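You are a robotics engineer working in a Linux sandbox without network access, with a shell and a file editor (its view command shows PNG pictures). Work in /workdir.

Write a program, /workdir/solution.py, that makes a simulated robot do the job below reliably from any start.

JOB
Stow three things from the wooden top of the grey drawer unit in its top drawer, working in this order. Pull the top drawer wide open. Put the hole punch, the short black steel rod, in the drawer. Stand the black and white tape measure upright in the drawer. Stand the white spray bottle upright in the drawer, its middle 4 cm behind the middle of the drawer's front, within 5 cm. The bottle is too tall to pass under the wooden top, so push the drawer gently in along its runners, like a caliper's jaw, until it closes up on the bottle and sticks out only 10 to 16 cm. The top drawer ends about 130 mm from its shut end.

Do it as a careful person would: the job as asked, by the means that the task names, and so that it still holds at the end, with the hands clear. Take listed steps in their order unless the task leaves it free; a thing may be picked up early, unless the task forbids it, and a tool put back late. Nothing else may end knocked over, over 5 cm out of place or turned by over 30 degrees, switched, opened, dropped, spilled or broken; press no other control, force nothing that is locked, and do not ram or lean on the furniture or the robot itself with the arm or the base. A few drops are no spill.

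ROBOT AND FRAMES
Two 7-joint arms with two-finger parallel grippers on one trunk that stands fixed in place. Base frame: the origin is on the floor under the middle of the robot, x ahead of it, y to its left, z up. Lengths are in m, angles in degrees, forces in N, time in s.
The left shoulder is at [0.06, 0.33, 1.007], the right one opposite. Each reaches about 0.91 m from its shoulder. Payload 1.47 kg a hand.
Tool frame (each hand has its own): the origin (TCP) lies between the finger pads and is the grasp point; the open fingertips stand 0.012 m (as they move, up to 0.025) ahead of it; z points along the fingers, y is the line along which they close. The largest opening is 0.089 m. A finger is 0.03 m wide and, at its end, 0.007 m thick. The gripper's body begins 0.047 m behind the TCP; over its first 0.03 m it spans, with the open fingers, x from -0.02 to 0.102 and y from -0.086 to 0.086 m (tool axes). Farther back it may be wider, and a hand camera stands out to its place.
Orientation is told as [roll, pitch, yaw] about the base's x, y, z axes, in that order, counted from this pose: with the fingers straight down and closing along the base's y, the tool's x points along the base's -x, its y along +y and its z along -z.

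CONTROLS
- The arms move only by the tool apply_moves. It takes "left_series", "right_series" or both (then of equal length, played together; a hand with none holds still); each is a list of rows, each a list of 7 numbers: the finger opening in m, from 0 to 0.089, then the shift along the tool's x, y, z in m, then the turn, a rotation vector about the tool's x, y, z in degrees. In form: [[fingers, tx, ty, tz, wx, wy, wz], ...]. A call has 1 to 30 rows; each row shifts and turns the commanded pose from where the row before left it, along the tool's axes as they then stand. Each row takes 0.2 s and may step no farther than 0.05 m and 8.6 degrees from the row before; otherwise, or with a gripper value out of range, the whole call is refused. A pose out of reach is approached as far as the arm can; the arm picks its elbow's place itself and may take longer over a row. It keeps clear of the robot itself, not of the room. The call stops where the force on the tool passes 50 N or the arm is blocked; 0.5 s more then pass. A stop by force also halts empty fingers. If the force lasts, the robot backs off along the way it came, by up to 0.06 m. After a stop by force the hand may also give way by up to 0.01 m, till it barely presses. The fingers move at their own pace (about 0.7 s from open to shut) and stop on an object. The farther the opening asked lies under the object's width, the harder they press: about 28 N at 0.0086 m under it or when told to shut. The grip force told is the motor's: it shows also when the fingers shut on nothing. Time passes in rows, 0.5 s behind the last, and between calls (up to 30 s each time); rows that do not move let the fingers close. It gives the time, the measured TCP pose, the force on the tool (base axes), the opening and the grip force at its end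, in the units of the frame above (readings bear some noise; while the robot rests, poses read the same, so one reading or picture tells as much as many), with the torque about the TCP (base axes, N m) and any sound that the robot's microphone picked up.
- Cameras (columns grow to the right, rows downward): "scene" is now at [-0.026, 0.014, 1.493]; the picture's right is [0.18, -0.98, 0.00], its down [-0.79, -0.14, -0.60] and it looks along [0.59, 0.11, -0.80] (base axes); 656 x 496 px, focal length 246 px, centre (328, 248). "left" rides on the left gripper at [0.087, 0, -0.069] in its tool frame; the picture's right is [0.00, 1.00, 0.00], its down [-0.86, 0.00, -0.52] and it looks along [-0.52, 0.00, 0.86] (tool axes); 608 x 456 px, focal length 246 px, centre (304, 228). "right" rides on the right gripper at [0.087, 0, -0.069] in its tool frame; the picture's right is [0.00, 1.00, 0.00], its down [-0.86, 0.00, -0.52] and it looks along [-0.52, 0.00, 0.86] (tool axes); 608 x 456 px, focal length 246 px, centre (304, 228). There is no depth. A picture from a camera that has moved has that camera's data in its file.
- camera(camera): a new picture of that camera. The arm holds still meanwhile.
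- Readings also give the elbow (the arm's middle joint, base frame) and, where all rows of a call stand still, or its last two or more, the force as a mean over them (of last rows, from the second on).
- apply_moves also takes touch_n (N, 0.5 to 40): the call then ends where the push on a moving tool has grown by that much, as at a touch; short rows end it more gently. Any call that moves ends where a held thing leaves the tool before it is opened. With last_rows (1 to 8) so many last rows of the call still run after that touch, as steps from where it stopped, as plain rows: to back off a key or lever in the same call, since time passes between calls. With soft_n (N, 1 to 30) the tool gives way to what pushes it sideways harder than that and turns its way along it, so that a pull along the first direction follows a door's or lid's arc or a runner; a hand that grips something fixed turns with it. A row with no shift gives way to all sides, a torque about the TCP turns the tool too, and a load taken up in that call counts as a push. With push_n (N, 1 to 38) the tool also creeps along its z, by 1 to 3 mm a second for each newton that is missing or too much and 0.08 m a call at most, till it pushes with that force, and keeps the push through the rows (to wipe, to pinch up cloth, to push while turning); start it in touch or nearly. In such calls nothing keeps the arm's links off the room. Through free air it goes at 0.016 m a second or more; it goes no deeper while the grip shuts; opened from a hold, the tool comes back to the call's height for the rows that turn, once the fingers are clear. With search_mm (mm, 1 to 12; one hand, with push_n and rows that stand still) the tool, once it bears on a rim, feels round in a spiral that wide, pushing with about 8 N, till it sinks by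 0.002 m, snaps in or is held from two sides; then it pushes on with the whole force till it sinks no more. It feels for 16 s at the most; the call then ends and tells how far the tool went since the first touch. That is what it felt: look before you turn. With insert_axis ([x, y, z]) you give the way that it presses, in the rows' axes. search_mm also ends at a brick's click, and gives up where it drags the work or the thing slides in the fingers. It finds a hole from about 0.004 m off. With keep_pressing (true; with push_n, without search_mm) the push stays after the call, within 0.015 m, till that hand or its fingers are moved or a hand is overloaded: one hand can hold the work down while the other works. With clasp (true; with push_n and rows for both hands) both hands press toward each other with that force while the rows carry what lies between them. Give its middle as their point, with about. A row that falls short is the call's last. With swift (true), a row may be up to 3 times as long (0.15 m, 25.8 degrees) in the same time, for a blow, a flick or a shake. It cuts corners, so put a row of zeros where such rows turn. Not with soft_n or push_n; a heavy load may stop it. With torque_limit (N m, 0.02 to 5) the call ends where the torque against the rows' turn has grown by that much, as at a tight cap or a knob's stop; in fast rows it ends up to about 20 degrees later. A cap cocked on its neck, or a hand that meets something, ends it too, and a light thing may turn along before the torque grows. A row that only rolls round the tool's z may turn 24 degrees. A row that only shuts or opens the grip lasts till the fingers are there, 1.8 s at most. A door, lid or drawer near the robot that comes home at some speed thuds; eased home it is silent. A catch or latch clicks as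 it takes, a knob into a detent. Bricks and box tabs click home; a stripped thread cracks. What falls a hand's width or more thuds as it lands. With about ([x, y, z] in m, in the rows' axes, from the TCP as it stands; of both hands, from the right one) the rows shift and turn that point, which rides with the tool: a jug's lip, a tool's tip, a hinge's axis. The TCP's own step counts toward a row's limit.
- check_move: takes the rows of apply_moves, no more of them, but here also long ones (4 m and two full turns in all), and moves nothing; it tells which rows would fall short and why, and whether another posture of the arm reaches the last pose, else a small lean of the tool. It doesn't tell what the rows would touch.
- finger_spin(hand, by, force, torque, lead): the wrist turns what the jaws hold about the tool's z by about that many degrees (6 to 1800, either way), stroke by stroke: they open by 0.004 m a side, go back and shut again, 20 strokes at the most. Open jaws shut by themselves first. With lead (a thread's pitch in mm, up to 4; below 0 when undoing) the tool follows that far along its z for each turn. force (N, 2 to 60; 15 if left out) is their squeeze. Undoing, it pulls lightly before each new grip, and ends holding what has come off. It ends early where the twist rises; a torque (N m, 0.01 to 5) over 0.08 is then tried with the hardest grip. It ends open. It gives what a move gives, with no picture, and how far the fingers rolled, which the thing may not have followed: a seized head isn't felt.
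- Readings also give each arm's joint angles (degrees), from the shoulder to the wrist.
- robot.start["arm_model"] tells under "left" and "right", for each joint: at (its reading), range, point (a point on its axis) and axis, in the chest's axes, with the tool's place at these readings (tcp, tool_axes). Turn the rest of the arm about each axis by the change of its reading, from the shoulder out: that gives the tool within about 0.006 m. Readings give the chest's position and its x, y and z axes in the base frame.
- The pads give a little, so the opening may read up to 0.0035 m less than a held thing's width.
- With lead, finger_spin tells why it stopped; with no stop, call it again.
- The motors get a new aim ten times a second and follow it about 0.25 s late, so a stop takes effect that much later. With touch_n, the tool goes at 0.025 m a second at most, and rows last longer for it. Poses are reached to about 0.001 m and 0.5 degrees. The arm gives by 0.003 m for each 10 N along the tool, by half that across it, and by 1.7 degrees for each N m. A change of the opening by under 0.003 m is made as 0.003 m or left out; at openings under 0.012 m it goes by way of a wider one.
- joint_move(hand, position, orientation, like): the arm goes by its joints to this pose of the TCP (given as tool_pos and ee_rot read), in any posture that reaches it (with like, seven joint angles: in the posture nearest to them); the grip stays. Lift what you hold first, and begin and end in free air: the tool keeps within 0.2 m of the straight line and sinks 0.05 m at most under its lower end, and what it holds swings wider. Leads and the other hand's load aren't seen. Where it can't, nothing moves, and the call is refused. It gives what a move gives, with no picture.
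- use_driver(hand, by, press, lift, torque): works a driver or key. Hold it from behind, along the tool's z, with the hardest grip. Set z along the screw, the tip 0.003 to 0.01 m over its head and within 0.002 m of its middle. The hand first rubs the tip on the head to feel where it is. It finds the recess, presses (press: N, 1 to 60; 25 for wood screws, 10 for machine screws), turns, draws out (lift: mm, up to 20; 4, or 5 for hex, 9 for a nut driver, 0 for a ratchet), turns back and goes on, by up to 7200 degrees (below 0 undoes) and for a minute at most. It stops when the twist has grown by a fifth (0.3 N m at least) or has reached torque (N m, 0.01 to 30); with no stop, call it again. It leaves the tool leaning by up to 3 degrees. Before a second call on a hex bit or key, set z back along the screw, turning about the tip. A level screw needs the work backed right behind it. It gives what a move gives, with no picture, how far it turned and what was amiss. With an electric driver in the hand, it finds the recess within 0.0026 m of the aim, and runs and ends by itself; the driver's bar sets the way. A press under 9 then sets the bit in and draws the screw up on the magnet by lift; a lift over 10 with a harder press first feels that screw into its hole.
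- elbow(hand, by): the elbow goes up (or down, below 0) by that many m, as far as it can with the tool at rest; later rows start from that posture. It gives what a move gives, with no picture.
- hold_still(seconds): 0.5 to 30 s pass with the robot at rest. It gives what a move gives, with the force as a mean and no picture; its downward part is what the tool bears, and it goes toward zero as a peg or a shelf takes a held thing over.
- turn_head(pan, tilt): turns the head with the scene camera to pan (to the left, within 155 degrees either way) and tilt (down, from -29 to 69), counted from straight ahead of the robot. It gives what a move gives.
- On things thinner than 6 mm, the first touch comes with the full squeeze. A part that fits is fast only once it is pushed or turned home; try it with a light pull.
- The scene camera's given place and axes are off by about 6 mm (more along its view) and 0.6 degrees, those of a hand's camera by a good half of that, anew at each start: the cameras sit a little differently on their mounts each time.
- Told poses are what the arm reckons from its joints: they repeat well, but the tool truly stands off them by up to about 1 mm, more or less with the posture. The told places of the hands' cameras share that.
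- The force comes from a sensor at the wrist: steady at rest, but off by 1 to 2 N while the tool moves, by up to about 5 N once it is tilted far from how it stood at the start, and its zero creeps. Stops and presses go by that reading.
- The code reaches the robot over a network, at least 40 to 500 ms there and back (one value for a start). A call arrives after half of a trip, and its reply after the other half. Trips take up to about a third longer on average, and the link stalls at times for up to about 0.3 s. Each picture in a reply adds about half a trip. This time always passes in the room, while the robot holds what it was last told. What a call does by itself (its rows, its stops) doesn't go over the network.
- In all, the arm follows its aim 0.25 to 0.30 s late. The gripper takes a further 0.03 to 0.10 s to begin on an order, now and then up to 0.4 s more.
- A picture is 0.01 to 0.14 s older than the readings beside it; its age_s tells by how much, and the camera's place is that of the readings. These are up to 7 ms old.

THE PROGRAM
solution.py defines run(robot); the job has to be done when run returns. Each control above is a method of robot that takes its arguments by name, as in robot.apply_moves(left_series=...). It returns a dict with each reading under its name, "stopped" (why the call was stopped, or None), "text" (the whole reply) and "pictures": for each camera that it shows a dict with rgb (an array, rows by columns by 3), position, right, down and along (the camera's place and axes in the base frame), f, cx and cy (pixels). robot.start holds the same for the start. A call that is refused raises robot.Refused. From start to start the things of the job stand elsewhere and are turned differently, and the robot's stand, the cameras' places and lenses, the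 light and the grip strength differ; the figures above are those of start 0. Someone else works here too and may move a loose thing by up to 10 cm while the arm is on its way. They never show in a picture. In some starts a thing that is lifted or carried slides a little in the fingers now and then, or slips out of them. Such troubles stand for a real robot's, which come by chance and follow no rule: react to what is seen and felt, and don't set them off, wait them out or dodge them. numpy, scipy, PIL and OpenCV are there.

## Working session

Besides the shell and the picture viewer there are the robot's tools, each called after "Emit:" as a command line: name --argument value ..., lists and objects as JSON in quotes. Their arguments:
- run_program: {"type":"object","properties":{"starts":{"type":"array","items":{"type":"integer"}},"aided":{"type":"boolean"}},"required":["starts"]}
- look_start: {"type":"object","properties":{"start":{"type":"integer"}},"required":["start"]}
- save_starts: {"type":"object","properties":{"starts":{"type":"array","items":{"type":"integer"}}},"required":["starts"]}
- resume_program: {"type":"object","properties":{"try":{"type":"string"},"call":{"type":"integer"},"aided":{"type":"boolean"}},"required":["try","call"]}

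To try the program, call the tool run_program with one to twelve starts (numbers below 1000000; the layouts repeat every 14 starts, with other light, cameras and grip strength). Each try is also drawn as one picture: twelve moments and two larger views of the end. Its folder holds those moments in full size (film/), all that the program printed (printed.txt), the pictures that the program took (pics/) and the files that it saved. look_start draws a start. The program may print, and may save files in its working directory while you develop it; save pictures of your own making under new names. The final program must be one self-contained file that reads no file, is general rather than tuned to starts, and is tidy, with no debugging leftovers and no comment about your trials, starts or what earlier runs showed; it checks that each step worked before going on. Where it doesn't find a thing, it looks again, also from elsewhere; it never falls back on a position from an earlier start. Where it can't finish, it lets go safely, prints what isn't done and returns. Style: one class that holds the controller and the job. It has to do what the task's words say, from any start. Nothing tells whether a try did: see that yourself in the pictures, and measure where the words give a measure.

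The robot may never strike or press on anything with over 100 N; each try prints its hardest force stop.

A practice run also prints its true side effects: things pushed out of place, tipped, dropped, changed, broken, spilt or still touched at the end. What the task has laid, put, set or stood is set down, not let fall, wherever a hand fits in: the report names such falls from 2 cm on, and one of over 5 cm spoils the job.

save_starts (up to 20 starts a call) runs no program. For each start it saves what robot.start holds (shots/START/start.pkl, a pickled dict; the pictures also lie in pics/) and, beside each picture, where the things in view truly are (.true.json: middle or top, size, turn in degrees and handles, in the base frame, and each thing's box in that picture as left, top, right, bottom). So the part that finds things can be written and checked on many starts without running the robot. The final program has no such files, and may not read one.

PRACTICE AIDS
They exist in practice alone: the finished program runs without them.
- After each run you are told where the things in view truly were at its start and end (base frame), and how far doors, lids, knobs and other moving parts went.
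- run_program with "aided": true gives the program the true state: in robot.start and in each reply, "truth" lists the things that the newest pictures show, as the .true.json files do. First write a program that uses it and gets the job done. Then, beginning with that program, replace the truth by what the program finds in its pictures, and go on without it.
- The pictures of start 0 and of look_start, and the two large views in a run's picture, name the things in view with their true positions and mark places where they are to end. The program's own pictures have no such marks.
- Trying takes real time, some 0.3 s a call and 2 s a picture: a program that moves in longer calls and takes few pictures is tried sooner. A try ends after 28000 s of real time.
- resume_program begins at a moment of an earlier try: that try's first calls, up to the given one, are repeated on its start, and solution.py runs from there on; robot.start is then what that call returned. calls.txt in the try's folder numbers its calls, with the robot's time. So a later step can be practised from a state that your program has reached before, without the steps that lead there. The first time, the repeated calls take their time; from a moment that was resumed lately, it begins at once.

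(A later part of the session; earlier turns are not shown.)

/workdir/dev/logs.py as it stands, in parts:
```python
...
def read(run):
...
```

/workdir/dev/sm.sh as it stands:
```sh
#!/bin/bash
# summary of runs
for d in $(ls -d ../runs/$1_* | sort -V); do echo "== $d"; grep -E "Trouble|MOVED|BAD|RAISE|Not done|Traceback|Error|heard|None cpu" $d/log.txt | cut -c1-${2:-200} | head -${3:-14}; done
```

```bash
cd /workdir/dev; sed -n 930,1370p stow.py
```

```text
        """Poses at which a thing is stowed, and their costs. The middle lane is the bottle's."""
        if name == BOTTLE:
            spots = [shift(self.inner_face() + BOTTLE_SETBACK) @ turn("z", yaw) for yaw in (90, -90)]
        else:
            spots = [shift(x, y) @ turn("z", yaw) for x in (-0.11, -0.15, -0.19) for y in (-0.13, 0.13) for yaw in YAWS]
        return [(shift(z=FLOOR_LEVEL) @ pose, 0) for pose in spots]

    def way_stations(self, name):
        """Poses in the drawer's middle from which a thing is easy to take anew with another grip, and their costs.

        The tape measure lies there with its round side toward a side wall, so that a hand can come in aslant."""
        spots, cost = [], 6 if self.upright(name) else 1
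        if name == BOTTLE:
            spots = [shift(x) @ turn("z", yaw) for x in (-0.1, -0.15) for yaw in YAWS]
        elif name == TAPE:
            spots = [shift(x) @ turn("z", yaw) @ rest for x in (-0.11, -0.16) for yaw in (0, 180) for rest in ON_A_FACE]
        spots = [shift(z=FLOOR_LEVEL) @ pose for pose in spots]
        gaps = [apart(pose, self.places[name]) for pose in spots]
        return [(pose, cost) for pose, (distance, angle) in zip(spots, gaps) if distance > 0.08 or angle > 40]

    def spots_aside(self, name, wanted):
        """Poses at which a thing leaves the way to the wanted one free, and their costs."""
        if self.in_drawer(self.places[name]):
            spots = self.spots_in_drawer(name) + self.way_stations(name)
        else:
            spots = [(shift(x, y) @ turn("z", yaw), 0)
                     for x in (0.07, 0.14) for y in np.linspace(-0.22, 0.22, 7) for yaw in YAWS[::2]]
        side = self.mark(wanted, self.places[wanted])[1]
        return [(pose, cost + 40 * max(0.26 - abs(pose[1, 3] - side), 0)) for pose, cost in spots]

    def placings(self, hand, start, load, width, spots):
        """Ways to set a held thing down, the best first, each as a cost and four tool poses.

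        The poses lead from past the top's edge down into the drawer, low along it and to rest."""
        name, in_hand = load
        drop = self.level_under(start @ in_hand) - self.level_under(spots[0][0])
        ways = [(spot, spot, cost) for spot, cost in spots]
        if name == BOTTLE and drop:
            ways = [(shift(x - spot[0, 3]) @ spot, spot, extra) for spot, cost in spots if not cost
                    for x, extra in ((-0.07, 0), (-0.14, 2))] + [way for way in ways if way[2]]
        entry, rest, cost = map(np.array, zip(*ways))
        entry, rest = entry @ inv(in_hand), rest @ inv(in_hand)
        stages = [shift(z=LIFT + drop) @ entry, shift(z=LIFT) @ entry, shift(z=LIFT) @ rest, rest]
        gap, (distance, angle) = min(OPEN, width + 0.018), apart(start, rest)
        cost = (cost + 5 * distance + angle / 150 + self.pose_cost(hand, stages, gap, (name,), load).max(axis=0)
                + self.pose_cost(hand, [rest @ shift(z=z) for z in (-0.03, -0.06)], gap, (name,)).max(axis=0) / 3)
        return [(cost[k], [stage[k] for stage in stages]) for k in np.argsort(cost)[:6] if np.isfinite(cost[k])]

    def carry_way(self, hand, start, load, width, spots, lead=()):
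        """A path for a held thing that the arm can follow after lead, and the poses that end it; or None."""
        for _, stages in self.placings(hand, start, load, width, spots):
            for path in self.routes(hand, start, stages[0], width, (load[0], "back"), load)[:2]:
                if self.reachable(hand, [*lead, *path, *stages[1:], stages[-1] @ shift(z=-0.06)]):
                    return path, stages
        return None

    def plan_pick(self, name, spots):
        """A hand, a grip and the path to a pose short of it, such that the thing can go to one of the spots."""
        options, ignore = [], (name, "back") if self.places[name][0, 3] > WORK_DEPTH - 0.07 else (name,)
        for hand, grip in itertools.product(HANDS, THINGS[name]["grips"]):
            pose, load = self.grasp_pose(name, grip), self.load(name, grip)
            if abs(pose[2, 1]) > 0.2 or pose[2, 2] > 0.05:
                continue
            stages = [*(pose @ shift(z=z) for z in np.linspace(-0.1, 0, 6)), shift(z=LIFT) @ pose]
            cost = (grip["cost"] + self.distrust(hand, name, pose) + 10 * max(-0.2 - pose[0, 2], 0)
                    + self.pose_cost(hand, stages, grip["gap"], ignore).max())
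            if np.isfinite(cost):
                for placing, _ in self.placings(hand, pose, load, grip["width"], spots)[:1]:
                    options.append((cost + placing, hand, grip, stages, load))
        for _, hand, grip, (hover, *_, pose, lifted), load in sorted(options, key=first)[:16]:
            for path in self.routes(hand, self.tool(hand), hover, grip["gap"])[:3]:
                lead = path + [pose, lifted]
                if self.reachable(hand, lead):
                    if self.carry_way(hand, lifted, load, grip["width"], spots, lead):
                        return hand, grip, path
                    break
        return None

    def way_up(self, yaw, along, back, early):
        """Poses of the fallen bottle as it rises, while its base slides along after it.

        It also turns and moves back: late or, if early, before it has risen much."""
        lean, shares = lean_of(self.places[BOTTLE]), np.linspace(0, 1, 13)
        foot = self.places[BOTTLE] @ inv(tipped(lean))
        slide = -np.copysign(along, lean) * foot[:3, 1]
        timing = (np.maximum(1.5 * shares - 0.5, shares / 4), ramp(shares, 0, 0.4)) if early else (shares, shares ** 2)
        return np.array([shift(*slide * risen + (-back * turned, 0, LIFT * risen ** 4)) @ foot @ turn("z", yaw * turned)
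                         @ tipped(lean * (1 - risen)) for risen, turned in zip(*timing)])

    def plan_raising(self):
        """A hand, a grip on the fallen bottle's neck, the path to a pose short of it, and the choice of its way up."""
        choices = lattice(range(-120, 121, 30), (0, 0.06, 0.12, 0.18), (0, 0.04, 0.08), (0, 1))
        ways, options = np.array([self.way_up(*choice) for choice in choices]), []
        side = np.copysign(90, -lean_of(self.places[BOTTLE]))
        leans = [(0, 90), (0, 75), (0, 60), (0, 103), (20, 90), (-20, 90)]
        for hand, (aside, tilt), roll in itertools.product(HANDS, leans, (0, 180)):
            grip = make_grip(aim((0.002, 0, 0.185), side + aside, tilt, roll) @ shift(z=-0.008), 0.033, 0.048,
                             abs(90 - tilt) / 30 + abs(aside) / 10)
            tools, load = ways @ grip["pose"], (BOTTLE, inv(grip["pose"]))
            stages = np.concatenate([tools[:, :1] @ [shift(z=z) for z in (-0.1, -0.066, -0.033)], tools,
                                     tools[:, -1:] @ shift(z=-0.06)], axis=1)
            gaps = np.minimum(*self.clearance(hand, tools, grip["gap"], (BOTTLE, PUNCH), load)[:2])
            costs = (grip["cost"] + np.abs(choices) @ (1 / 45, 5, 15, 2) + self.distrust(hand, BOTTLE, tools[0, 0])
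                     + self.pose_cost(hand, stages, grip["gap"], (BOTTLE, PUNCH, "back")).max(axis=1)
                     + self.pose_cost(hand, shift(z=-LIFT) @ tools[:, -1], grip["gap"], (BOTTLE,), load))
            costs[gaps.min(axis=1) < gaps[:, 0] - 0.004] = np.inf
            options += [(costs[k], hand, grip, list(stages[k]), choices[k])
                        for k in np.argsort(costs)[:8] if np.isfinite(costs[k])]
        for _, hand, grip, stages, choice in sorted(options, key=first)[:24]:
            for path in self.routes(hand, self.tool(hand), stages[0], grip["gap"])[:2]:
                if self.reachable(hand, path + stages[1:]):
                    return hand, grip, path, choice
        return None

    # ---- The drawer ----

    def widest(self):
        """The opening at which the drawer's front is just short of the robot's stand."""
        return min(0.44, self.unit[0, 3] + FRONT_FACE - STAND_EDGE - 0.012)

    def note_opening(self, opening):
        for name, pose in self.places.items():
            if self.in_drawer(pose):
                self.places[name] = shift(x=self.opening - opening) @ pose
        self.opening = opening

    def pull_handle(self, hand):
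        """Feel for the drawer's front, pinch the cup pull from above and below and draw it out by a hand's width."""
        def at(x):
            return aim((FRONT_FACE - self.opening + x, 0, HANDLE_LEVEL), 0, 90, -90 * HANDS[hand])

        gap = self.jaws[hand] = 0.07
        if not self.travel(hand, at(-0.1)):
            raise RuntimeError("the handle is out of reach")
        self.move(hand, [at(-0.06)])
        if not self.feel(hand, at(0.005 + self.opening)):
            raise RuntimeError("the drawer's front is not where it was seen")
        error = self.tool(hand)[0, 3] + self.fingertip(gap) - at(0)[0, 3]
        if self.unit_touched:
            self.note_opening(self.opening - error)
        elif abs(error) < 0.02:
            self.unit = self.unit @ shift(x=error)
        else:
            raise RuntimeError("the fingers met something short of the drawer's front")
        self.move(hand, [at(-self.fingertip(0.035) - 0.002)])
        if not 0.025 < self.set_jaws(hand, 0, soft_n=2) < 0.045:
            raise RuntimeError("the jaws missed the handle")
        self.unit, self.unit_touched = self.unit @ shift(z=self.tool(hand)[2, 3] - HANDLE_LEVEL), True
        for distance, stride in ((0.03, 0.004), (0.09 - self.opening, 0.012)):
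            start = self.tool(hand)
            self.glide(hand, [shift(x=-distance) @ start], stride)
            self.note_opening(self.opening + start[0, 3] - self.tool(hand)[0, 3])
            if self.width(hand) < 0.025:
                raise RuntimeError("the handle slipped from the jaws")
        self.ajar = self.opening > 0.09
        self.set_jaws(hand, gap)
        self.move(hand, [shift(x=-0.035, z=0.004) @ self.tool(hand)])

    def take_front(self, end):
        """Pinch the upper edge of the drawer's front at a spot from which it can be slid to end; returns the hand."""
        def at(y, roll, lift=0.0):
            return aim((self.inner_face() - FRONT_THICKNESS / 2, y, FRONT_TOP - 0.008 + lift), 90, 0, roll)

        gap, begin, options = 0.066, self.opening, []
        for hand, y, roll in itertools.product(HANDS, (-0.18, -0.14, -0.08, 0.08, 0.14, 0.18), (0, 180)):
            stages, cost = [at(y, roll, 0.08)], 2 * self.parked(hand)
            for opening in (end, begin):
                self.note_opening(opening)
                stages.insert(1, at(y, roll))
                cost += self.pose_cost(hand, [at(y, roll, 0.08), at(y, roll)], gap, ("front",)).max()
            if np.isfinite(cost):
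                options.append((cost, hand, stages))
        for _, hand, stages in sorted(options, key=first)[:8]:
            self.park(but=hand)
            for path in self.routes(hand, self.tool(hand), stages[0], gap)[:3]:
                if self.reachable(hand, path + stages[1:]):
                    self.jaws[hand] = gap
                    self.move(hand, path)
                    self.move(hand, [shift(z=0.045) @ stages[1]])
                    if self.feel(hand, stages[1], 4):
                        raise RuntimeError("the fingers landed on the drawer's front")
                    self.set_jaws(hand, 0.026)
                    self.follow_front(hand)
                    return hand
        raise RuntimeError("the drawer's front is out of reach")

    def follow_front(self, hand):
        """Take the drawer's opening from the hand that holds its front."""
        if abs(self.width(hand) - 0.03) > 0.003:
            raise RuntimeError("the jaws don't hold the drawer's front")
        self.note_opening(FRONT_FACE + FRONT_THICKNESS / 2 - self.tool(hand)[0, 3])

    def slide_drawer(self, end, stride, newtons):
        """Slide the drawer to this opening; the last stretch is slow and ends at a touch."""
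        hand = self.take_front(end)
        near = end + np.clip(self.opening - end, -0.03, 0.03)
        self.glide(hand, [shift(x=self.opening - near) @ self.tool(hand)], stride)
        self.follow_front(hand)
        self.glide(hand, [shift(x=self.opening - end) @ self.tool(hand)], 0.003, touch_n=newtons)
        self.follow_front(hand)
        self.set_jaws(hand, 0.055)
        self.move(hand, [shift(z=0.08) @ self.tool(hand)])

    def open_drawer(self):
        if not self.ajar:
            self.pull_handle("left" if self.unit[1, 3] > 0.03 else "right")
        if self.ajar:
            self.slide_drawer(self.widest(), 0.012, 12)

    def closed_up(self):
        """The opening at which the top's edge meets the bottle's shoulder."""
        return self.opening + carry_points(self.places[BOTTLE], rings((0.115, 0.045, 0.024)))[:, 0].max()

    def close_drawer(self):
        self.slide_drawer(self.closed_up(), 0.006, 9)

    # ---- Handling the things ----

    def take_hold(self, hand, name, grip, path):
        """Follow path, come in along the fingers, looking on the way, and shut the jaws on a thing."""
        self.misses[hand, name].append(self.grasp_pose(name, grip))
        self.jaws[hand] = grip["gap"]
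        self.move(hand, path)
        for back in (0.1, 0.05):
            self.inspect(hand, name)
            pose = self.grasp_pose(name, grip)
            self.move(hand, [pose @ shift(z=-back), pose @ shift(z=-0.05)])
        if name == PUNCH:
            self.feel(hand, shift(z=-0.008) @ pose)
            if abs(self.tool(hand)[2, 3] - pose[2, 3]) > 0.007:
                raise RuntimeError("the fingers met something beside the punch")
            self.move(hand, [shift(z=0.0015) @ self.tool(hand)])
        elif self.feel(hand, pose):
            raise RuntimeError(f"the fingers met the {name}")
        self.inspect(hand, name)
        self.tare = self.weight(hand)
        self.set_down.discard(name)
        self.studied.discard(name)
        if abs(self.set_jaws(hand, 0) - grip["width"]) > 0.008:
            raise RuntimeError(f"the jaws missed the {name}")
        self.held = self.load(name, grip)
        self.misses[hand, name].pop()

    def dragging(self, hand):
        """Tells whether the bottle's weight is off the hand that holds it."""
        return self.held[0] == BOTTLE and self.weight(hand) - self.tare < 4

    def lower(self, hand, level):
        """Bring the held thing straight down till it meets the face at this level.

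        A bottle that has sunk in the jaws and trails is first lifted, so that it hangs straight."""
        if self.dragging(hand):
            self.move(hand, [shift(z=0.02) @ self.tool(hand)], stride=0.008)
        name, in_hand = self.held
        cover = np.array(THINGS[name]["balls"])
        height = (carry_points(self.tool(hand) @ in_hand, cover[:, :3])[:, 2] - cover[:, 3]).min() - level
        rest = shift(z=-height) @ self.tool(hand)
        if height > 0.06 and not self.dragging(hand):
            self.move(hand, [shift(z=0.055) @ rest], stride=0.02)
        met = self.feel(hand, shift(z=-0.015) @ rest, 2.5)
        early = self.tool(hand)[2, 3] - rest[2, 3]
        if self.width(hand) < 0.005:
            raise RuntimeError(f"the {name} slipped from the jaws")
        if not met or early > 0.05:
            raise RuntimeError(f"the {name} did not come to stand where it should")
        self.held = name, inv(self.tool(hand)) @ shift(z=-early) @ self.tool(hand) @ in_hand

    def release(self, hand):
        """Open the jaws a little and back away from whatever is between them."""
        if self.held:
            name, in_hand = self.held
            pose = self.tool(hand) @ in_hand
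            rest = max(THINGS[name]["rests"], key=lambda rest: rest[2, :3] @ pose[2, :3])
            self.places[name], self.held = shift(z=self.level_under(pose) + rest[2, 3] - pose[2, 3]) @ pose, None
        self.set_jaws(hand, min(OPEN, self.width(hand) + 0.018))
        back = self.tool(hand) @ shift(z=-0.06)
        self.glide(hand, [back, shift(z=0.04) @ back], 0.015)

    def transfer(self, name, spots):
        """Take a thing to one of the spots; False if no hand gets at it."""
        plan = self.plan_pick(name, spots)
        if not plan:
            return False
        (hand, grip, path), level = plan, self.level_under(spots[0][0])
        self.take_hold(hand, name, grip, path)
        del self.places[name]
        self.move(hand, [shift(z=LIFT) @ self.tool(hand)], stride=0.008)
        if name == BOTTLE and (self.tool(hand) @ self.held[1] - self.hanging(hand))[2, 3] > 0.015:
            raise RuntimeError(f"the {name} slid in the jaws")
        way = self.carry_way(hand, self.tool(hand), self.held, self.width(hand), spots)
        if not way:
            raise RuntimeError(f"there is no clear way for the {name}")
        path, (_, low, over, _) = way
        self.move(hand, path, stride=0.025, swing=6)
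        self.lower(hand, level)
        if apart(low, over)[0] > 0.01:
            raised = shift(z=0.02) @ self.tool(hand)
            self.move(hand, [raised, shift(*(over - low)[:3, 3]) @ raised], stride=0.015)
            self.lower(hand, level)
        self.release(hand)
        self.set_down.add(name)
        return True

    def raise_bottle(self):
        """Take the fallen bottle by its neck and stand it up near where its base is; False if no hand gets at it."""
        plan = self.plan_raising()
        if not plan:
            return False
        (hand, grip, path, choice), level = plan, self.level_under(self.places[BOTTLE])
        self.take_hold(hand, BOTTLE, grip, path)
        way = self.way_up(*choice) @ grip["pose"]
        del self.places[BOTTLE]
        self.move(hand, list(shift(*(self.tool(hand) - way[0])[:3, 3]) @ way[1:]), stride=0.01, swing=3)
        pose = self.hanging(hand)
        self.held = BOTTLE, inv(self.tool(hand)) @ pose
        swing = np.degrees(np.cross(pose[:3, 2], (0, 0, 1)) @ self.tool(hand)[:3, 1])
        self.move(hand, [self.tool(hand) @ turn("y", swing)], swing=2)
        self.lower(hand, level)
        self.release(hand)
        return True

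    def drag(self, name):
        """Press shut fingers on a thing that lies by the drawer's edge and draw it inward; False if none get there."""
        x, y, z = self.mark(name, self.places[name])
        inward, options = shift(*0.07 * direction(np.array([self.inner_face() / 2 - x, -y, 0]))), []
        for hand, heading, tilt, roll in itertools.product(HANDS, YAWS, (15, 30, 45, 60), (0, 180)):
            corner = shift(np.copysign(0.015, roll - 90), 0, -self.fingertip(0))
            pose = aim((x, y, 2 * z - FLOOR_LEVEL), heading, tilt, roll) @ corner
            over = shift(z=0.012) @ pose
            stages = [*(over @ shift(z=-back) for back in (0.1, 0.05, 0)), pose, inward @ pose]
            options.append((tilt / 30 + self.pose_cost(hand, stages, 0, (name,)).max(), hand, stages))
        for cost, hand, (hover, _, over, pose, _) in sorted(options, key=first)[:8]:
            if np.isfinite(cost) and self.travel(hand, hover):
                self.set_jaws(hand, 0)
                self.move(hand, [over], stride=0.015)
                if self.feel(hand, shift(z=-0.012) @ pose, 6):
                    pressed = shift(z=-0.004) @ self.tool(hand)
                    self.glide(hand, [pressed, inward @ pressed], 0.005)
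                self.move(hand, [shift(z=0.012) @ self.tool(hand), inward @ hover], stride=0.015)
                del self.places[name]
                self.studied.discard(name)
                return True
        return False

    def make_way(self, name, plan):
        """Move aside a thing without which there would be a plan for the named one; False if there is none."""
        for other in [other for other in self.places if other != name]:
            pose = self.places.pop(other)
            in_the_way = plan() is not None
            self.places[other] = pose
            if in_the_way and self.transfer(other, self.spots_aside(other, name)):
                return True
        return False

    def stow(self, name):
        """Bring a thing to its place in the drawer, or a step nearer to that."""
        if name not in self.places:
            raise RuntimeError(f"the {name} is nowhere to be seen")
        spots, stations = self.spots_in_drawer(name), self.way_stations(name)
        if name == BOTTLE and not self.upright(name):
            moved = self.raise_bottle() or self.make_way(name, self.plan_raising)
        elif self.in_place(name):
            moved = self.transfer(name, spots)
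            self.set_down.add(name)
        else:
            moved = (name in self.set_down and self.transfer(name, spots) or self.transfer(name, spots + stations)
                     or self.make_way(name, lambda: self.plan_pick(name, spots + stations))
                     or self.in_drawer(self.places[name]) and self.drag(name))
        if not moved and not self.stowed(name):
            self.studied.discard(name)
            raise RuntimeError(f"no hand gets at the {name}")

    # ---- The job ----

    def upright(self, name):
        return self.places[name][2, 2] > 0.985

    def in_place(self, name):
        """Tells whether a thing is where the job wants it. While there are tries left, the bottle has less leeway."""
        if name not in self.places or not self.in_drawer(self.places[name]):
            return False
        if name != BOTTLE:
            return name == PUNCH or self.upright(name)
        off = norm(self.places[name][:2, 3] - (self.inner_face() + BOTTLE_SETBACK, 0))
        leeway = 0.035 if self.tries[f"stow the {name}"] < TRIES else 0.047
        return self.upright(name) and off < leeway and self.closed_up() < 0.11 + leeway

    def stowed(self, name):
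        return name in self.set_down and self.in_place(name)

    def steps_left(self):
        """What is still to do, in order, as words and action."""
        steps = {f"stow the {name}": functools.partial(self.stow, name) for name in THINGS if not self.stowed(name)}
        narrow = not self.ajar or self.opening < self.widest() - 0.03
        if narrow and any(self.tries[words] < TRIES for words in steps):
            steps = {"pull the drawer wide open": self.open_drawer, **steps}
        if not self.stowed(BOTTLE) or self.opening > self.closed_up() + 0.008:
            steps["push the drawer up to the bottle"] = self.close_drawer
        return steps

    def next_step(self):
        """The first step that has tries left and what it needs, or None."""
        for words, action in self.steps_left().items():
            if self.tries[words] < TRIES and (action != self.close_drawer or self.stowed(BOTTLE)):
                self.tries[words] += 1
                return action
            if action == self.open_drawer:
                break
        return None

    def let_go(self):
        """Set down what is held, and free the hands."""
        for hand in HANDS:
            if not self.parked(hand):
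                if self.held and self.width(hand) > 0.005:
                    self.attempt(lambda: self.lower(hand, self.level_under(self.tool(hand) @ self.held[1])))
                self.attempt(lambda: self.release(hand))

    @staticmethod
    def attempt(action, times=1):
        """Tells whether an action went through in so many attempts."""
        for _ in range(times):
            try:
                action()
                return True
            except RuntimeError as trouble:
                print(f"Trouble: {trouble}.")
        return False

    def work(self):
        if self.attempt(self.find_unit, 2):
            while self.attempt(self.survey, 3) and (step := self.next_step()):
                if not self.attempt(step):
                    self.let_go()
        left = self.steps_left()
        print(f"Not done: {'; '.join(left)}." if left else "The job is done.")


def run(robot):
    Stower(robot).work()
```

```bash
cd /workdir/dev; cp stow.py stow_v8.py; cat stow.py aid.py > ../solution.py; python -c "import ast;ast.parse(open('../solution.py').read())"
```

```text
(no output)
```

Emit:
run_program --starts '[26,27,28,29,30,31,32]' --aided true

```text
start 26: the program ran to its end; ended at 384 s after 263 calls; force stops 0; side effects: none; picture: runs/027_start26/film.png
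truly, at the start (base frame, m): top drawer middle [0.725, -0.05, 0.779], slid to 0.0 (shut 0.0, open 0.475); hole punch middle [0.598, -0.053, 0.901], turned 180.0 degrees; tape measure middle [0.518, -0.085, 0.928], turned 6.0 degrees; spray bottle middle [0.61, 0.097, 1.03], turned 89.0 degrees; spray bottle trigger middle [0.609, 0.061, 1.12], turned to -0.0 degrees (shut 0.0, open 20.0)
truly, at the end (base frame, m): top drawer middle [0.601, -0.05, 0.779], slid to 0.1236 (shut 0.0, open 0.475); tape measure middle [0.6, -0.177, 0.794], turned 15.0 degrees; spray bottle middle [0.463, -0.049, 0.895], turned 90.0 degrees; spray bottle trigger middle [0.462, -0.086, 0.986], turned to -0.0 degrees (shut 0.0, open 20.0)
truly, parts that move: top drawer slides from 0 (shut) to 475 (open) mm: 0 at the start, 0 to 343.3 on the way, 123.6 at the end; spray bottle trigger turns from 0 (shut) to 20 (open) degrees: -0 at the start, -0 to -0 on the way, -0 at the end; second drawer slides from 0 (shut) to 475 (open) mm: 0 at the start, 0 to 0 on the way, 0 at the end; third drawer slides from 0 (shut) to 475 (open) mm: 0 at the start, 0 to 0 on the way, 0 at the end
Trouble: the left hand did not arrive: stopped in row 9 (left hand): the held thing left the tool.
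The job is done.

start 27: the program ran to its end; ended at 346 s after 175 calls; force stops 0; side effects: none; picture: runs/027_start27/film.png
truly, at the start (base frame, m): top drawer middle [0.775, -0.05, 0.779], slid to 0.0 (shut 0.0, open 0.475); hole punch middle [0.648, -0.053, 0.901], turned 180.0 degrees; tape measure middle [0.727, -0.139, 0.928], turned -97.0 degrees; spray bottle middle [0.681, 0.1, 1.03], turned -146.0 degrees; spray bottle trigger middle [0.711, 0.121, 1.12], turned to -0.0 degrees (shut 0.0, open 20.0)
truly, at the end (base frame, m): top drawer middle [0.65, -0.05, 0.779], slid to 0.1249 (shut 0.0, open 0.475); spray bottle middle [0.513, -0.05, 0.895], turned 90.0 degrees; spray bottle trigger middle [0.512, -0.087, 0.986], turned to -0.0 degrees (shut 0.0, open 20.0)
truly, parts that move: top drawer slides from 0 (shut) to 475 (open) mm: 0 at the start, 0 to 395 on the way, 124.9 at the end; spray bottle trigger turns from 0 (shut) to 20 (open) degrees: -0 at the start, -0 to -0 on the way, -0 at the end; second drawer slides from 0 (shut) to 475 (open) mm: 0 at the start, 0 to 0 on the way, 0 at the end; third drawer slides from 0 (shut) to 475 (open) mm: 0 at the start, 0 to 0 on the way, 0 at the end
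The job is done.

start 28: the program ran to its end; ended at 295 s after 174 calls; force stops 0; side effects: none; picture: runs/027_start28/film.png
truly, at the start (base frame, m): top drawer middle [0.775, -0.05, 0.779], slid to 0.0 (shut 0.0, open 0.475); hole punch middle [0.648, -0.053, 0.901], turned 180.0 degrees; tape measure middle [0.794, -0.032, 0.928], turned 16.0 degrees; spray bottle middle [0.674, 0.178, 1.03], turned 98.0 degrees; spray bottle trigger middle [0.68, 0.142, 1.12], turned to -0.0 degrees (shut 0.0, open 20.0)
truly, at the end (base frame, m): top drawer middle [0.649, -0.05, 0.779], slid to 0.126 (shut 0.0, open 0.475); spray bottle middle [0.513, -0.055, 0.895], turned 90.0 degrees; spray bottle trigger middle [0.512, -0.092, 0.986], turned to -0.0 degrees (shut 0.0, open 20.0)
truly, parts that move: top drawer slides from 0 (shut) to 475 (open) mm: 0 at the start, 0 to 395.2 on the way, 126 at the end; spray bottle trigger turns from 0 (shut) to 20 (open) degrees: -0 at the start, -0 to -0 on the way, -0 at the end; second drawer slides from 0 (shut) to 475 (open) mm: 0 at the start, 0 to 0 on the way, 0 at the end; third drawer slides from 0 (shut) to 475 (open) mm: 0 at the start, 0 to 0 on the way, 0 at the end
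The job is done.

start 29: the program ran to its end; ended at 269 s after 170 calls; force stops 0; side effects: none; picture: runs/027_start29/film.png
truly, at the start (base frame, m): top drawer middle [0.725, -0.05, 0.779], slid to 0.0 (shut 0.0, open 0.475); hole punch middle [0.598, -0.053, 0.901], turned 180.0 degrees; tape measure middle [0.806, -0.082, 0.928], turned -74.0 degrees; spray bottle middle [0.656, 0.121, 1.03], turned -46.0 degrees; spray bottle trigger middle [0.631, 0.147, 1.12], turned to -0.0 degrees (shut 0.0, open 20.0)
truly, at the end (base frame, m): top drawer middle [0.602, -0.05, 0.779], slid to 0.1234 (shut 0.0, open 0.475); spray bottle middle [0.463, -0.046, 0.895], turned -90.0 degrees
truly, parts that move: top drawer slides from 0 (shut) to 475 (open) mm: 0 at the start, 0 to 343.7 on the way, 123.4 at the end; spray bottle trigger turns from 0 (shut) to 20 (open) degrees: -0 at the start, -0 to -0 on the way, -0 at the end; second drawer slides from 0 (shut) to 475 (open) mm: 0 at the start, 0 to 0 on the way, 0 at the end; third drawer slides from 0 (shut) to 475 (open) mm: 0 at the start, 0 to 0 on the way, 0 at the end
The job is done.

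start 30: the program ran to its end; ended at 308 s after 182 calls; force stops 0; side effects: none; picture: runs/027_start30/film.png
truly, at the start (base frame, m): top drawer middle [0.775, 0.0, 0.779], slid to 0.0 (shut 0.0, open 0.475); hole punch middle [0.648, -0.003, 0.901], turned 180.0 degrees; tape measure middle [0.792, -0.072, 0.928], turned 158.0 degrees; spray bottle middle [0.716, 0.136, 1.03], turned -93.0 degrees; spray bottle trigger middle [0.718, 0.173, 1.12], turned to -0.0 degrees (shut 0.0, open 20.0)
truly, at the end (base frame, m): top drawer middle [0.65, 0.0, 0.779], slid to 0.1248 (shut 0.0, open 0.475); spray bottle middle [0.512, -0.006, 0.895], turned 87.0 degrees
truly, parts that move: top drawer slides from 0 (shut) to 475 (open) mm: 0 at the start, 0 to 395.6 on the way, 124.8 at the end; spray bottle trigger turns from 0 (shut) to 20 (open) degrees: -0 at the start, -0 to -0 on the way, -0 at the end; second drawer slides from 0 (shut) to 475 (open) mm: 0 at the start, 0 to 0 on the way, 0 at the end; third drawer slides from 0 (shut) to 475 (open) mm: 0 at the start, 0 to 0 on the way, 0 at the end
The job is done.

start 31: the program ran to its end; ended at 284 s after 173 calls; force stops 0; side effects: none; picture: runs/027_start31/film.png
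truly, at the start (base frame, m): top drawer middle [0.725, -0.05, 0.779], slid to 0.0 (shut 0.0, open 0.475); hole punch middle [0.598, -0.053, 0.901], turned 180.0 degrees; tape measure middle [0.819, -0.09, 0.928], turned 170.0 degrees; spray bottle middle [0.638, 0.154, 1.03], turned -84.0 degrees; spray bottle trigger middle [0.634, 0.191, 1.12], turned to -0.0 degrees (shut 0.0, open 20.0)
truly, at the end (base frame, m): top drawer middle [0.601, -0.05, 0.779], slid to 0.1243 (shut 0.0, open 0.475); spray bottle middle [0.463, -0.051, 0.895], turned -90.0 degrees
truly, parts that move: top drawer slides from 0 (shut) to 475 (open) mm: 0 at the start, 0 to 345.6 on the way, 124.3 at the end; spray bottle trigger turns from 0 (shut) to 20 (open) degrees: -0 at the start, -0 to -0 on the way, -0 at the end; second drawer slides from 0 (shut) to 475 (open) mm: 0 at the start, 0 to 0 on the way, 0 at the end; third drawer slides from 0 (shut) to 475 (open) mm: 0 at the start, 0 to 0 on the way, 0 at the end
The job is done.

start 32: the program ran to its end; ended at 602 s after 346 calls; force stops 0; side effects: none; picture: runs/027_start32/film.png
truly, at the start (base frame, m): top drawer middle [0.775, 0.0, 0.779], slid to 0.0 (shut 0.0, open 0.475); hole punch middle [0.648, -0.003, 0.901], turned 180.0 degrees; tape measure middle [0.838, 0.003, 0.928], turned -134.0 degrees; spray bottle middle [0.66, 0.21, 1.03], turned 38.0 degrees; spray bottle trigger middle [0.631, 0.188, 1.12], turned to -0.0 degrees (shut 0.0, open 20.0)
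truly, at the end (base frame, m): top drawer middle [0.652, 0.0, 0.779], slid to 0.1232 (shut 0.0, open 0.475); spray bottle middle [0.513, 0.004, 0.895], turned -90.0 degrees
truly, parts that move: top drawer slides from 0 (shut) to 475 (open) mm: 0 at the start, 0 to 393.9 on the way, 123.2 at the end; spray bottle trigger turns from 0 (shut) to 20 (open) degrees: -0 at the start, -0 to -0 on the way, -0 at the end; second drawer slides from 0 (shut) to 475 (open) mm: 0 at the start, 0 to 0 on the way, 0 at the end; third drawer slides from 0 (shut) to 475 (open) mm: 0 at the start, 0 to 0 on the way, 0 at the end
Trouble: the left hand did not arrive: stopped in row 3 (left hand): the held thing left the tool.
Trouble: the right hand did not arrive: stopped in row 6 (right hand): the held thing left the tool.
Trouble: the hole punch slipped from the jaws.
Trouble: the tape measure did not come to stand where it should.
Trouble: the tape measure did not come to stand where it should.
Trouble: the left hand did not arrive: stopped in row 17 (left hand): the held thing left the tool.
Trouble: the spray bottle is not where it was seen before.
The job is done.
```

```bash
cd /workdir/dev; ./sm.sh 027 220 30; grep -E "SURVEY|STUDY|PLAN|Trouble|MOVED|INSPECT" ../runs/027_start32/log.txt | cut -c1-260
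```

```text
== ../runs/027_start26
PLAN hole punch None cpu 1.7
MOVED 145.2 hole punch (0.598, -0.053, 0.901, 180.0, 88) -> (0.599, -0.053, 0.901, 158.0, 88)
MOVED 196.7 tape measure (0.518, -0.085, 0.928, 6.0, 1) -> (0.518, -0.079, 0.928, 6.0, 0)
  200.9 l n9  [-0.1102, -0.1299, 0.0595] F [0.2, 0.0, -0.1] M [0.01, 0.01, -0.03] w 0.0003 q [58, 26, 0, 84, 0, 69, -122] st 0.0 stopped in row 9 (left hand): the held thing left the tool heard: thud
Trouble: the left hand did not arrive: stopped in row 9 (left hand): the held thing left the tool.
== ../runs/027_start27
== ../runs/027_start28
MOVED 217.1 spray bottle (0.674, 0.178, 1.03, 98.0, 0) -> (0.678, 0.178, 1.03, 120.0, 0)
== ../runs/027_start29
== ../runs/027_start30
== ../runs/027_start31
MOVED 98.6 hole punch (0.598, -0.053, 0.901, 180.0, 88) -> (0.603, -0.053, 0.901, 179.0, 88)
MOVED 140.8 tape measure (0.819, -0.09, 0.928, 170.0, 1) -> (0.818, -0.091, 0.929, 177.0, 0)
MOVED 210.2 spray bottle (0.638, 0.154, 1.03, -84.0, 0) -> (0.636, 0.154, 1.03, -66.0, 0)
== ../runs/027_start32
Trouble: the left hand did not arrive: stopped in row 3 (left hand): the held thing left the tool.
Trouble: the right hand did not arrive: stopped in row 6 (right hand): the held thing left the tool.
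Trouble: the hole punch slipped from the jaws.
Trouble: the tape measure did not come to stand where it should.
Trouble: the tape measure did not come to stand where it should.
Trouble: the left hand did not arrive: stopped in row 17 (left hand): the held thing left the tool.
Trouble: the spray bottle is not where it was seen before.
SURVEY 8 open 0.0000/0.0 hole @[0.108, 0.001, 0.0] e[0, 2, -2] 1° tilt88 up1.0 | tape @[0.301, 0.006, 0.0] e[3, 1, -2] -3° tilt1 up1.0 | spray@[0.124, 0.214, 0.0] e[1, -1, -2] 2° tilt0 up1.0 ['spra 453', 'tape 96', 'hole 21'] cpu 2.5
SURVEY 11 open 0.3948/0.3939 hole @[0.108, 0.001, 0.0] e[0, 2, 0] 1° tilt88 up1.0 | tape @[0.301, 0.006, 0.0] e[3, 1, 0] -3° tilt1 up1.0 | spray@[0.124, 0.214, 0.0] e[1, -1, 0] 2° tilt0 up1.0 ['spra 458', 'tape 93', 'hole 21'] cpu 2.4
PLAN hole punch left z [0.0, -0.17, -0.98] x [0.02, -0.98, 0.17] [0.0, 0.0, 0.006] 0.012 skew 0 cpu 0.6
INSPECT 12 hole @[0.105, 0.0, 0.0] e[-3, 1, 0] 2° tilt88 up1.0 sc 11.0 ag 0.92 mv 3 before [0, 2, 0] 1° tilt88 up1.0
INSPECT 13 hole @[0.105, 0.001, 0.0] e[-3, 2, 0] 2° tilt88 up1.0 sc 10.8 ag 0.92 mv 1 before [-3, 1, 0] 2° tilt88 up1.0
INSPECT 14 hole @[0.105, 0.001, 0.0] e[-3, 2, 0] 2° tilt88 up1.0 sc 10.2 ag 0.83 mv 0 before [-3, 2, 0] 2° tilt88 up1.0
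Trouble: the left hand did not arrive: stopped in row 3 (left hand): the held thing left the tool.
SURVEY 17 open 0.3948/0.3939 hole @[0.102, 0.01, 0.0] e[-1, 3, 0] -5° tilt88 up1.0 | tape @[0.301, 0.006, 0.0] e[3, 1, 0] -3° tilt1 up1.0 | spray@[0.123, 0.214, 0.0] e[0, -1, 0] 3° tilt0 up1.0 ['spra 457', 'tape 93', 'hole 22'] cpu 2.7
PLAN hole punch right z [0.02, 0.17, -0.98] x [0.14, 0.98, 0.17] [0.0, 0.0, 0.006] 0.012 skew 0 cpu 0.7
INSPECT 18 hole @[0.102, 0.009, 0.0] e[-1, 2, 0] -5° tilt88 up1.0 sc 9.5 ag 0.90 mv 1 before [-1, 3, 0] -5° tilt88 up1.0
INSPECT 19 hole @[0.103, 0.01, 0.0] e[0, 3, 0] -5° tilt88 up1.0 sc 8.9 ag 0.88 mv 1 before [-1, 2, 0] -5° tilt88 up1.0
INSPECT 20 hole @[0.103, 0.01, 0.0] e[0, 3, 0] -3° tilt88 up1.0 sc 8.7 ag 0.76 mv 0 before [0, 3, 0] -5° tilt88 up1.0
Trouble: the right hand did not arrive: stopped in row 6 (right hand): the held thing left the tool.
SURVEY 23 open 0.3948/0.3939 hole @[0.011, -0.007, 0.0] e[-2, 1, 0] -0° tilt89 up1.0 | tape @[0.301, 0.006, 0.0] e[3, 1, 0] -3° tilt1 up1.0 | spray@[0.123, 0.215, 0.0] e[0, 0, 0] 3° tilt0 up1.0 ['spra 465', 'tape 96', 'hole 23'] cpu 2.6
PLAN hole punch right z [0.0, 0.0, -1.0] x [0.04, 1.0, 0.0] [0.0, 0.0, 0.006] 0.012 skew 0 cpu 1.2
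INSPECT 24 hole @[0.012, -0.006, 0.0] e[-1, 2, 0] -0° tilt89 up1.0 sc 10.4 ag 0.89 mv 1 before [-2, 1, 0] -0° tilt89 up1.0
INSPECT 25 hole @[0.012, -0.005, 0.0] e[-1, 3, 0] -0° tilt89 up1.0 sc 10.0 ag 0.89 mv 1 before [-1, 2, 0] -0° tilt89 up1.0
INSPECT 26 hole @[0.012, -0.006, 0.0] e[-1, 2, 0] -0° tilt89 up1.0 sc 9.3 ag 0.85 mv 1 before [-1, 3, 0] -0° tilt89 up1.0
Trouble: the hole punch slipped from the jaws.
SURVEY 29 open 0.3948/0.3939 hole @[-0.099, -0.122, -0.135] e[2, 5, 0] -3° tilt88 up1.0 | tape @[0.299, 0.006, 0.0] e[1, 1, 0] -3° tilt1 up1.0 | spray@[0.123, 0.215, 0.0] e[0, 0, 0] 3° tilt0 up1.0 ['spra 462', 'tape 98', 'hole 26'] cpu 2.7
PLAN hole punch left z [0.0, 0.0, -1.0] x [0.31, 0.95, 0.0] [0.0, 0.0, 0.006] 0.012 skew 0 cpu 1.2
INSPECT 30 hole @[-0.099, -0.121, -0.135] e[2, 6, 0] -3° tilt88 up1.0 sc 8.9 ag 0.89 mv 1 before [2, 5, 0] -3° tilt88 up1.0
INSPECT 31 hole @[-0.098, -0.121, -0.135] e[3, 6, 0] -3° tilt88 up1.0 sc 8.1 ag 0.87 mv 1 before [2, 6, 0] -3° tilt88 up1.0
INSPECT 32 hole @[-0.098, -0.121, -0.135] e[3, 6, 0] -3° tilt88 up1.0 sc 6.8 ag 0.71 mv 0 before [3, 6, 0] -3° tilt88 up1.0
SURVEY 35 open 0.3948/0.3939 hole @[-0.109, -0.13, -0.135] e[2, 6, 0] -3° tilt88 up1.0 | tape @[0.299, 0.005, 0.0] e[1, 0, 0] -3° tilt1 up1.0 | spray@[0.123, 0.214, 0.0] e[0, -1, 0] 3° tilt0 up1.0 ['spra 456', 'tape 94', 'hole 26'] cpu 2.6
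PLAN tape measure right z [0.56, 0.52, -0.64] x [0.47, 0.43, 0.77] [0.0, 0.0, 0.035] 0.032 skew 0 cpu 0.4
INSPECT 36 tape @[0.297, 0.004, 0.0] e[-1, -1, 0] -2° tilt1 up1.0 sc 22.9 ag 0.89 mv 2 before [1, 0, 0] -3° tilt1 up1.0
INSPECT 37 tape @[0.297, 0.004, 0.0] e[-1, -1, 0] -2° tilt1 up1.0 sc 23.5 ag 0.90 mv 0 before [-1, -1, 0] -2° tilt1 up1.0
INSPECT 38 tape @[0.297, 0.004, 0.0] e[-1, -1, 0] -0° tilt1 up1.0 sc 28.3 ag 0.92 mv 0 before [-1, -1, 0] -2° tilt1 up1.0
Trouble: the tape measure did not come to stand where it should.
Trouble: the tape measure did not come to stand where it should.
STUDY 42 tape @[-0.106, 0.129, -0.135] e[-3, -2, -1] 1° tilt1 up1.0 y-0.0 True far: tape @[-0.103, 0.129, -0.135] e[0, -2, -1] 1° tilt1 up1.0 cpu 1.5
SURVEY 42 open 0.3948/0.3939 hole @[-0.109, -0.13, -0.135] e[2, 6, 0] -3° tilt88 up1.0 | tape @[-0.106, 0.129, -0.135] e[-3, -2, -1] 1° tilt1 up1.0 | spray@[0.123, 0.214, 0.0] e[0, -1, 0] 3° tilt0 up1.0 ['spra 467', 'tape 59', 'hole 26'] cpu 4.1
PLAN tape measure right z [0.0, 0.0, -1.0] x [-1.0, -0.05, -0.0] [0.0, 0.0, 0.035] 0.032 skew 0 cpu 1.0
INSPECT 43 tape @[-0.106, 0.129, -0.135] e[-3, -2, -1] 2° tilt1 up1.0 sc 11.6 ag 0.45 mv 0 before [-3, -2, -1] 1° tilt1 up1.0
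INSPECT 44 tape @[-0.106, 0.128, -0.135] e[-3, -3, -1] 1° tilt1 up1.0 sc 13.3 ag 0.46 mv 1 before [-3, -2, -1] 2° tilt1 up1.0
INSPECT 45 tape @[-0.108, 0.128, -0.135] e[-5, -3, -1] -1° tilt1 up1.0 sc 15.1 ag 0.38 mv 2 before [-3, -3, -1] 1° tilt1 up1.0
STUDY 49 tape @[-0.11, 0.127, -0.135] e[-2, -3, -1] -2° tilt1 up1.0 y0.0 True far: tape @[-0.11, 0.129, -0.135] e[-2, -1, -1] -0° tilt1 up1.0 cpu 1.4
SURVEY 49 open 0.3948/0.3939 hole @[-0.109, -0.13, -0.135] e[2, 6, 0] -3° tilt88 up1.0 | tape @[-0.11, 0.127, -0.135] e[-2, -3, -1] -2° tilt1 up1.0 | spray@[0.123, 0.214, 0.0] e[0, -1, 0] 3° tilt0 up1.0 ['spra 459', 'tape 59', 'hole 25'] cpu 4.2
PLAN spray bottle left z [0.38, 0.33, -0.87] x [-0.65, -0.57, -0.5] [-0.007, 0.0, 0.259] 0.027 skew 0 cpu 0.8
INSPECT 52 spray@[0.121, 0.216, 0.0] e[-2, 1, 0] 0° tilt0 up1.0 sc 463.4 ag 0.89 mv 3 before [0, -1, 0] 3° tilt0 up1.0
INSPECT 55 spray@[0.121, 0.216, 0.0] e[-2, 1, 0] 0° tilt0 up1.0 sc 547.0 ag 0.89 mv 0 before [-2, 1, 0] 0° tilt0 up1.0
INSPECT 58 spray@[0.121, 0.216, 0.0] e[-2, 1, 0] 0° tilt0 up1.0 sc 693.0 ag 0.91 mv 0 before [-2, 1, 0] 0° tilt0 up1.0
Trouble: the left hand did not arrive: stopped in row 17 (left hand): the held thing left the tool.
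SURVEY 64 open 0.3948/0.3939 hole @[-0.109, -0.13, -0.135] e[2, 6, 0] -3° tilt88 up1.0 | tape @[-0.11, 0.127, -0.135] e[-2, -3, -1] -2° tilt1 up1.0 | spray@[-0.299, -0.041, -0.135] e[0, -4, 0] 2° tilt0 up1.0 ['spra 127', 'tape 59', 'hole 25'] cpu 2.4
PLAN spray bottle left z [0.0, 0.0, -1.0] x [-0.13, -0.99, 0.0] [0.0, 0.0, 0.255] 0.027 skew 0 cpu 1.1
INSPECT 67 spray@[-0.298, -0.037, -0.135] e[1, 0, 0] 2° tilt0 up1.0 sc 40.2 ag 0.50 mv 4 before [0, -4, 0] 2° tilt0 up1.0
INSPECT 70 spray@[-0.298, -0.037, -0.135] e[1, 0, 0] 2° tilt0 up1.0 sc 24.3 ag 0.37 mv 0 before [1, 0, 0] 2° tilt0 up1.0
INSPECT 73 spray@[-0.296, -0.039, -0.135] e[3, -2, 0] -4° tilt0 up1.0 sc 9.9 ag 0.09 mv 3 before [1, 0, 0] 2° tilt0 up1.0
Trouble: the spray bottle is not where it was seen before.
SURVEY 76 open 0.3948/0.3939 hole @[-0.109, -0.13, -0.135] e[2, 6, 0] -3° tilt88 up1.0 | tape @[-0.11, 0.127, -0.135] e[-2, -3, -1] -2° tilt1 up1.0 | spray@[-0.299, -0.04, -0.135] e[0, -3, 0] 2° tilt0 up1.0 ['spra 131', 'tape 63', 'hole 27'] cpu 2.5
PLAN spray bottle right z [0.0, 0.0, -1.0] x [0.13, 0.99, 0.0] [0.0, 0.0, 0.255] 0.027 skew 0 cpu 1.2
INSPECT 79 spray@[-0.3, -0.039, -0.135] e[-1, -2, 0] 1° tilt0 up1.0 sc 164.3 ag 0.80 mv 1 before [0, -3, 0] 2° tilt0 up1.0
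INSPECT 82 spray@[-0.3, -0.039, -0.135] e[-1, -2, 0] 1° tilt0 up1.0 sc 179.2 ag 0.80 mv 0 before [-1, -2, 0] 1° tilt0 up1.0
INSPECT 85 spray@[-0.3, -0.039, -0.135] e[-1, -2, 0] 1° tilt0 up1.0 sc 241.5 ag 0.70 mv 0 before [-1, -2, 0] 1° tilt0 up1.0
SURVEY 91 open 0.3948/0.3939 hole @[-0.109, -0.13, -0.135] e[2, 6, 0] -3° tilt88 up1.0 | tape @[-0.11, 0.127, -0.135] e[-2, -3, -1] -2° tilt1 up1.0 | spray@[-0.295, 0.001, -0.135] e[1, -2, 0] -0° tilt0 up1.0 ['spra 137', 'tape 62', 'hole 26'] cpu 2.3
SURVEY 94 open 0.1246/0.1232 hole @[0.161, -0.13, -0.135] e[2, 6, 0] -3° tilt88 up1.0 | tape @[0.16, 0.127, -0.135] e[-2, -3, -1] -2° tilt1 up1.0 | spray@[-0.025, 0.001, -0.135] e[2, -2, 0] -0° tilt0 up1.0 ['spra 306'] cpu 1.7
```

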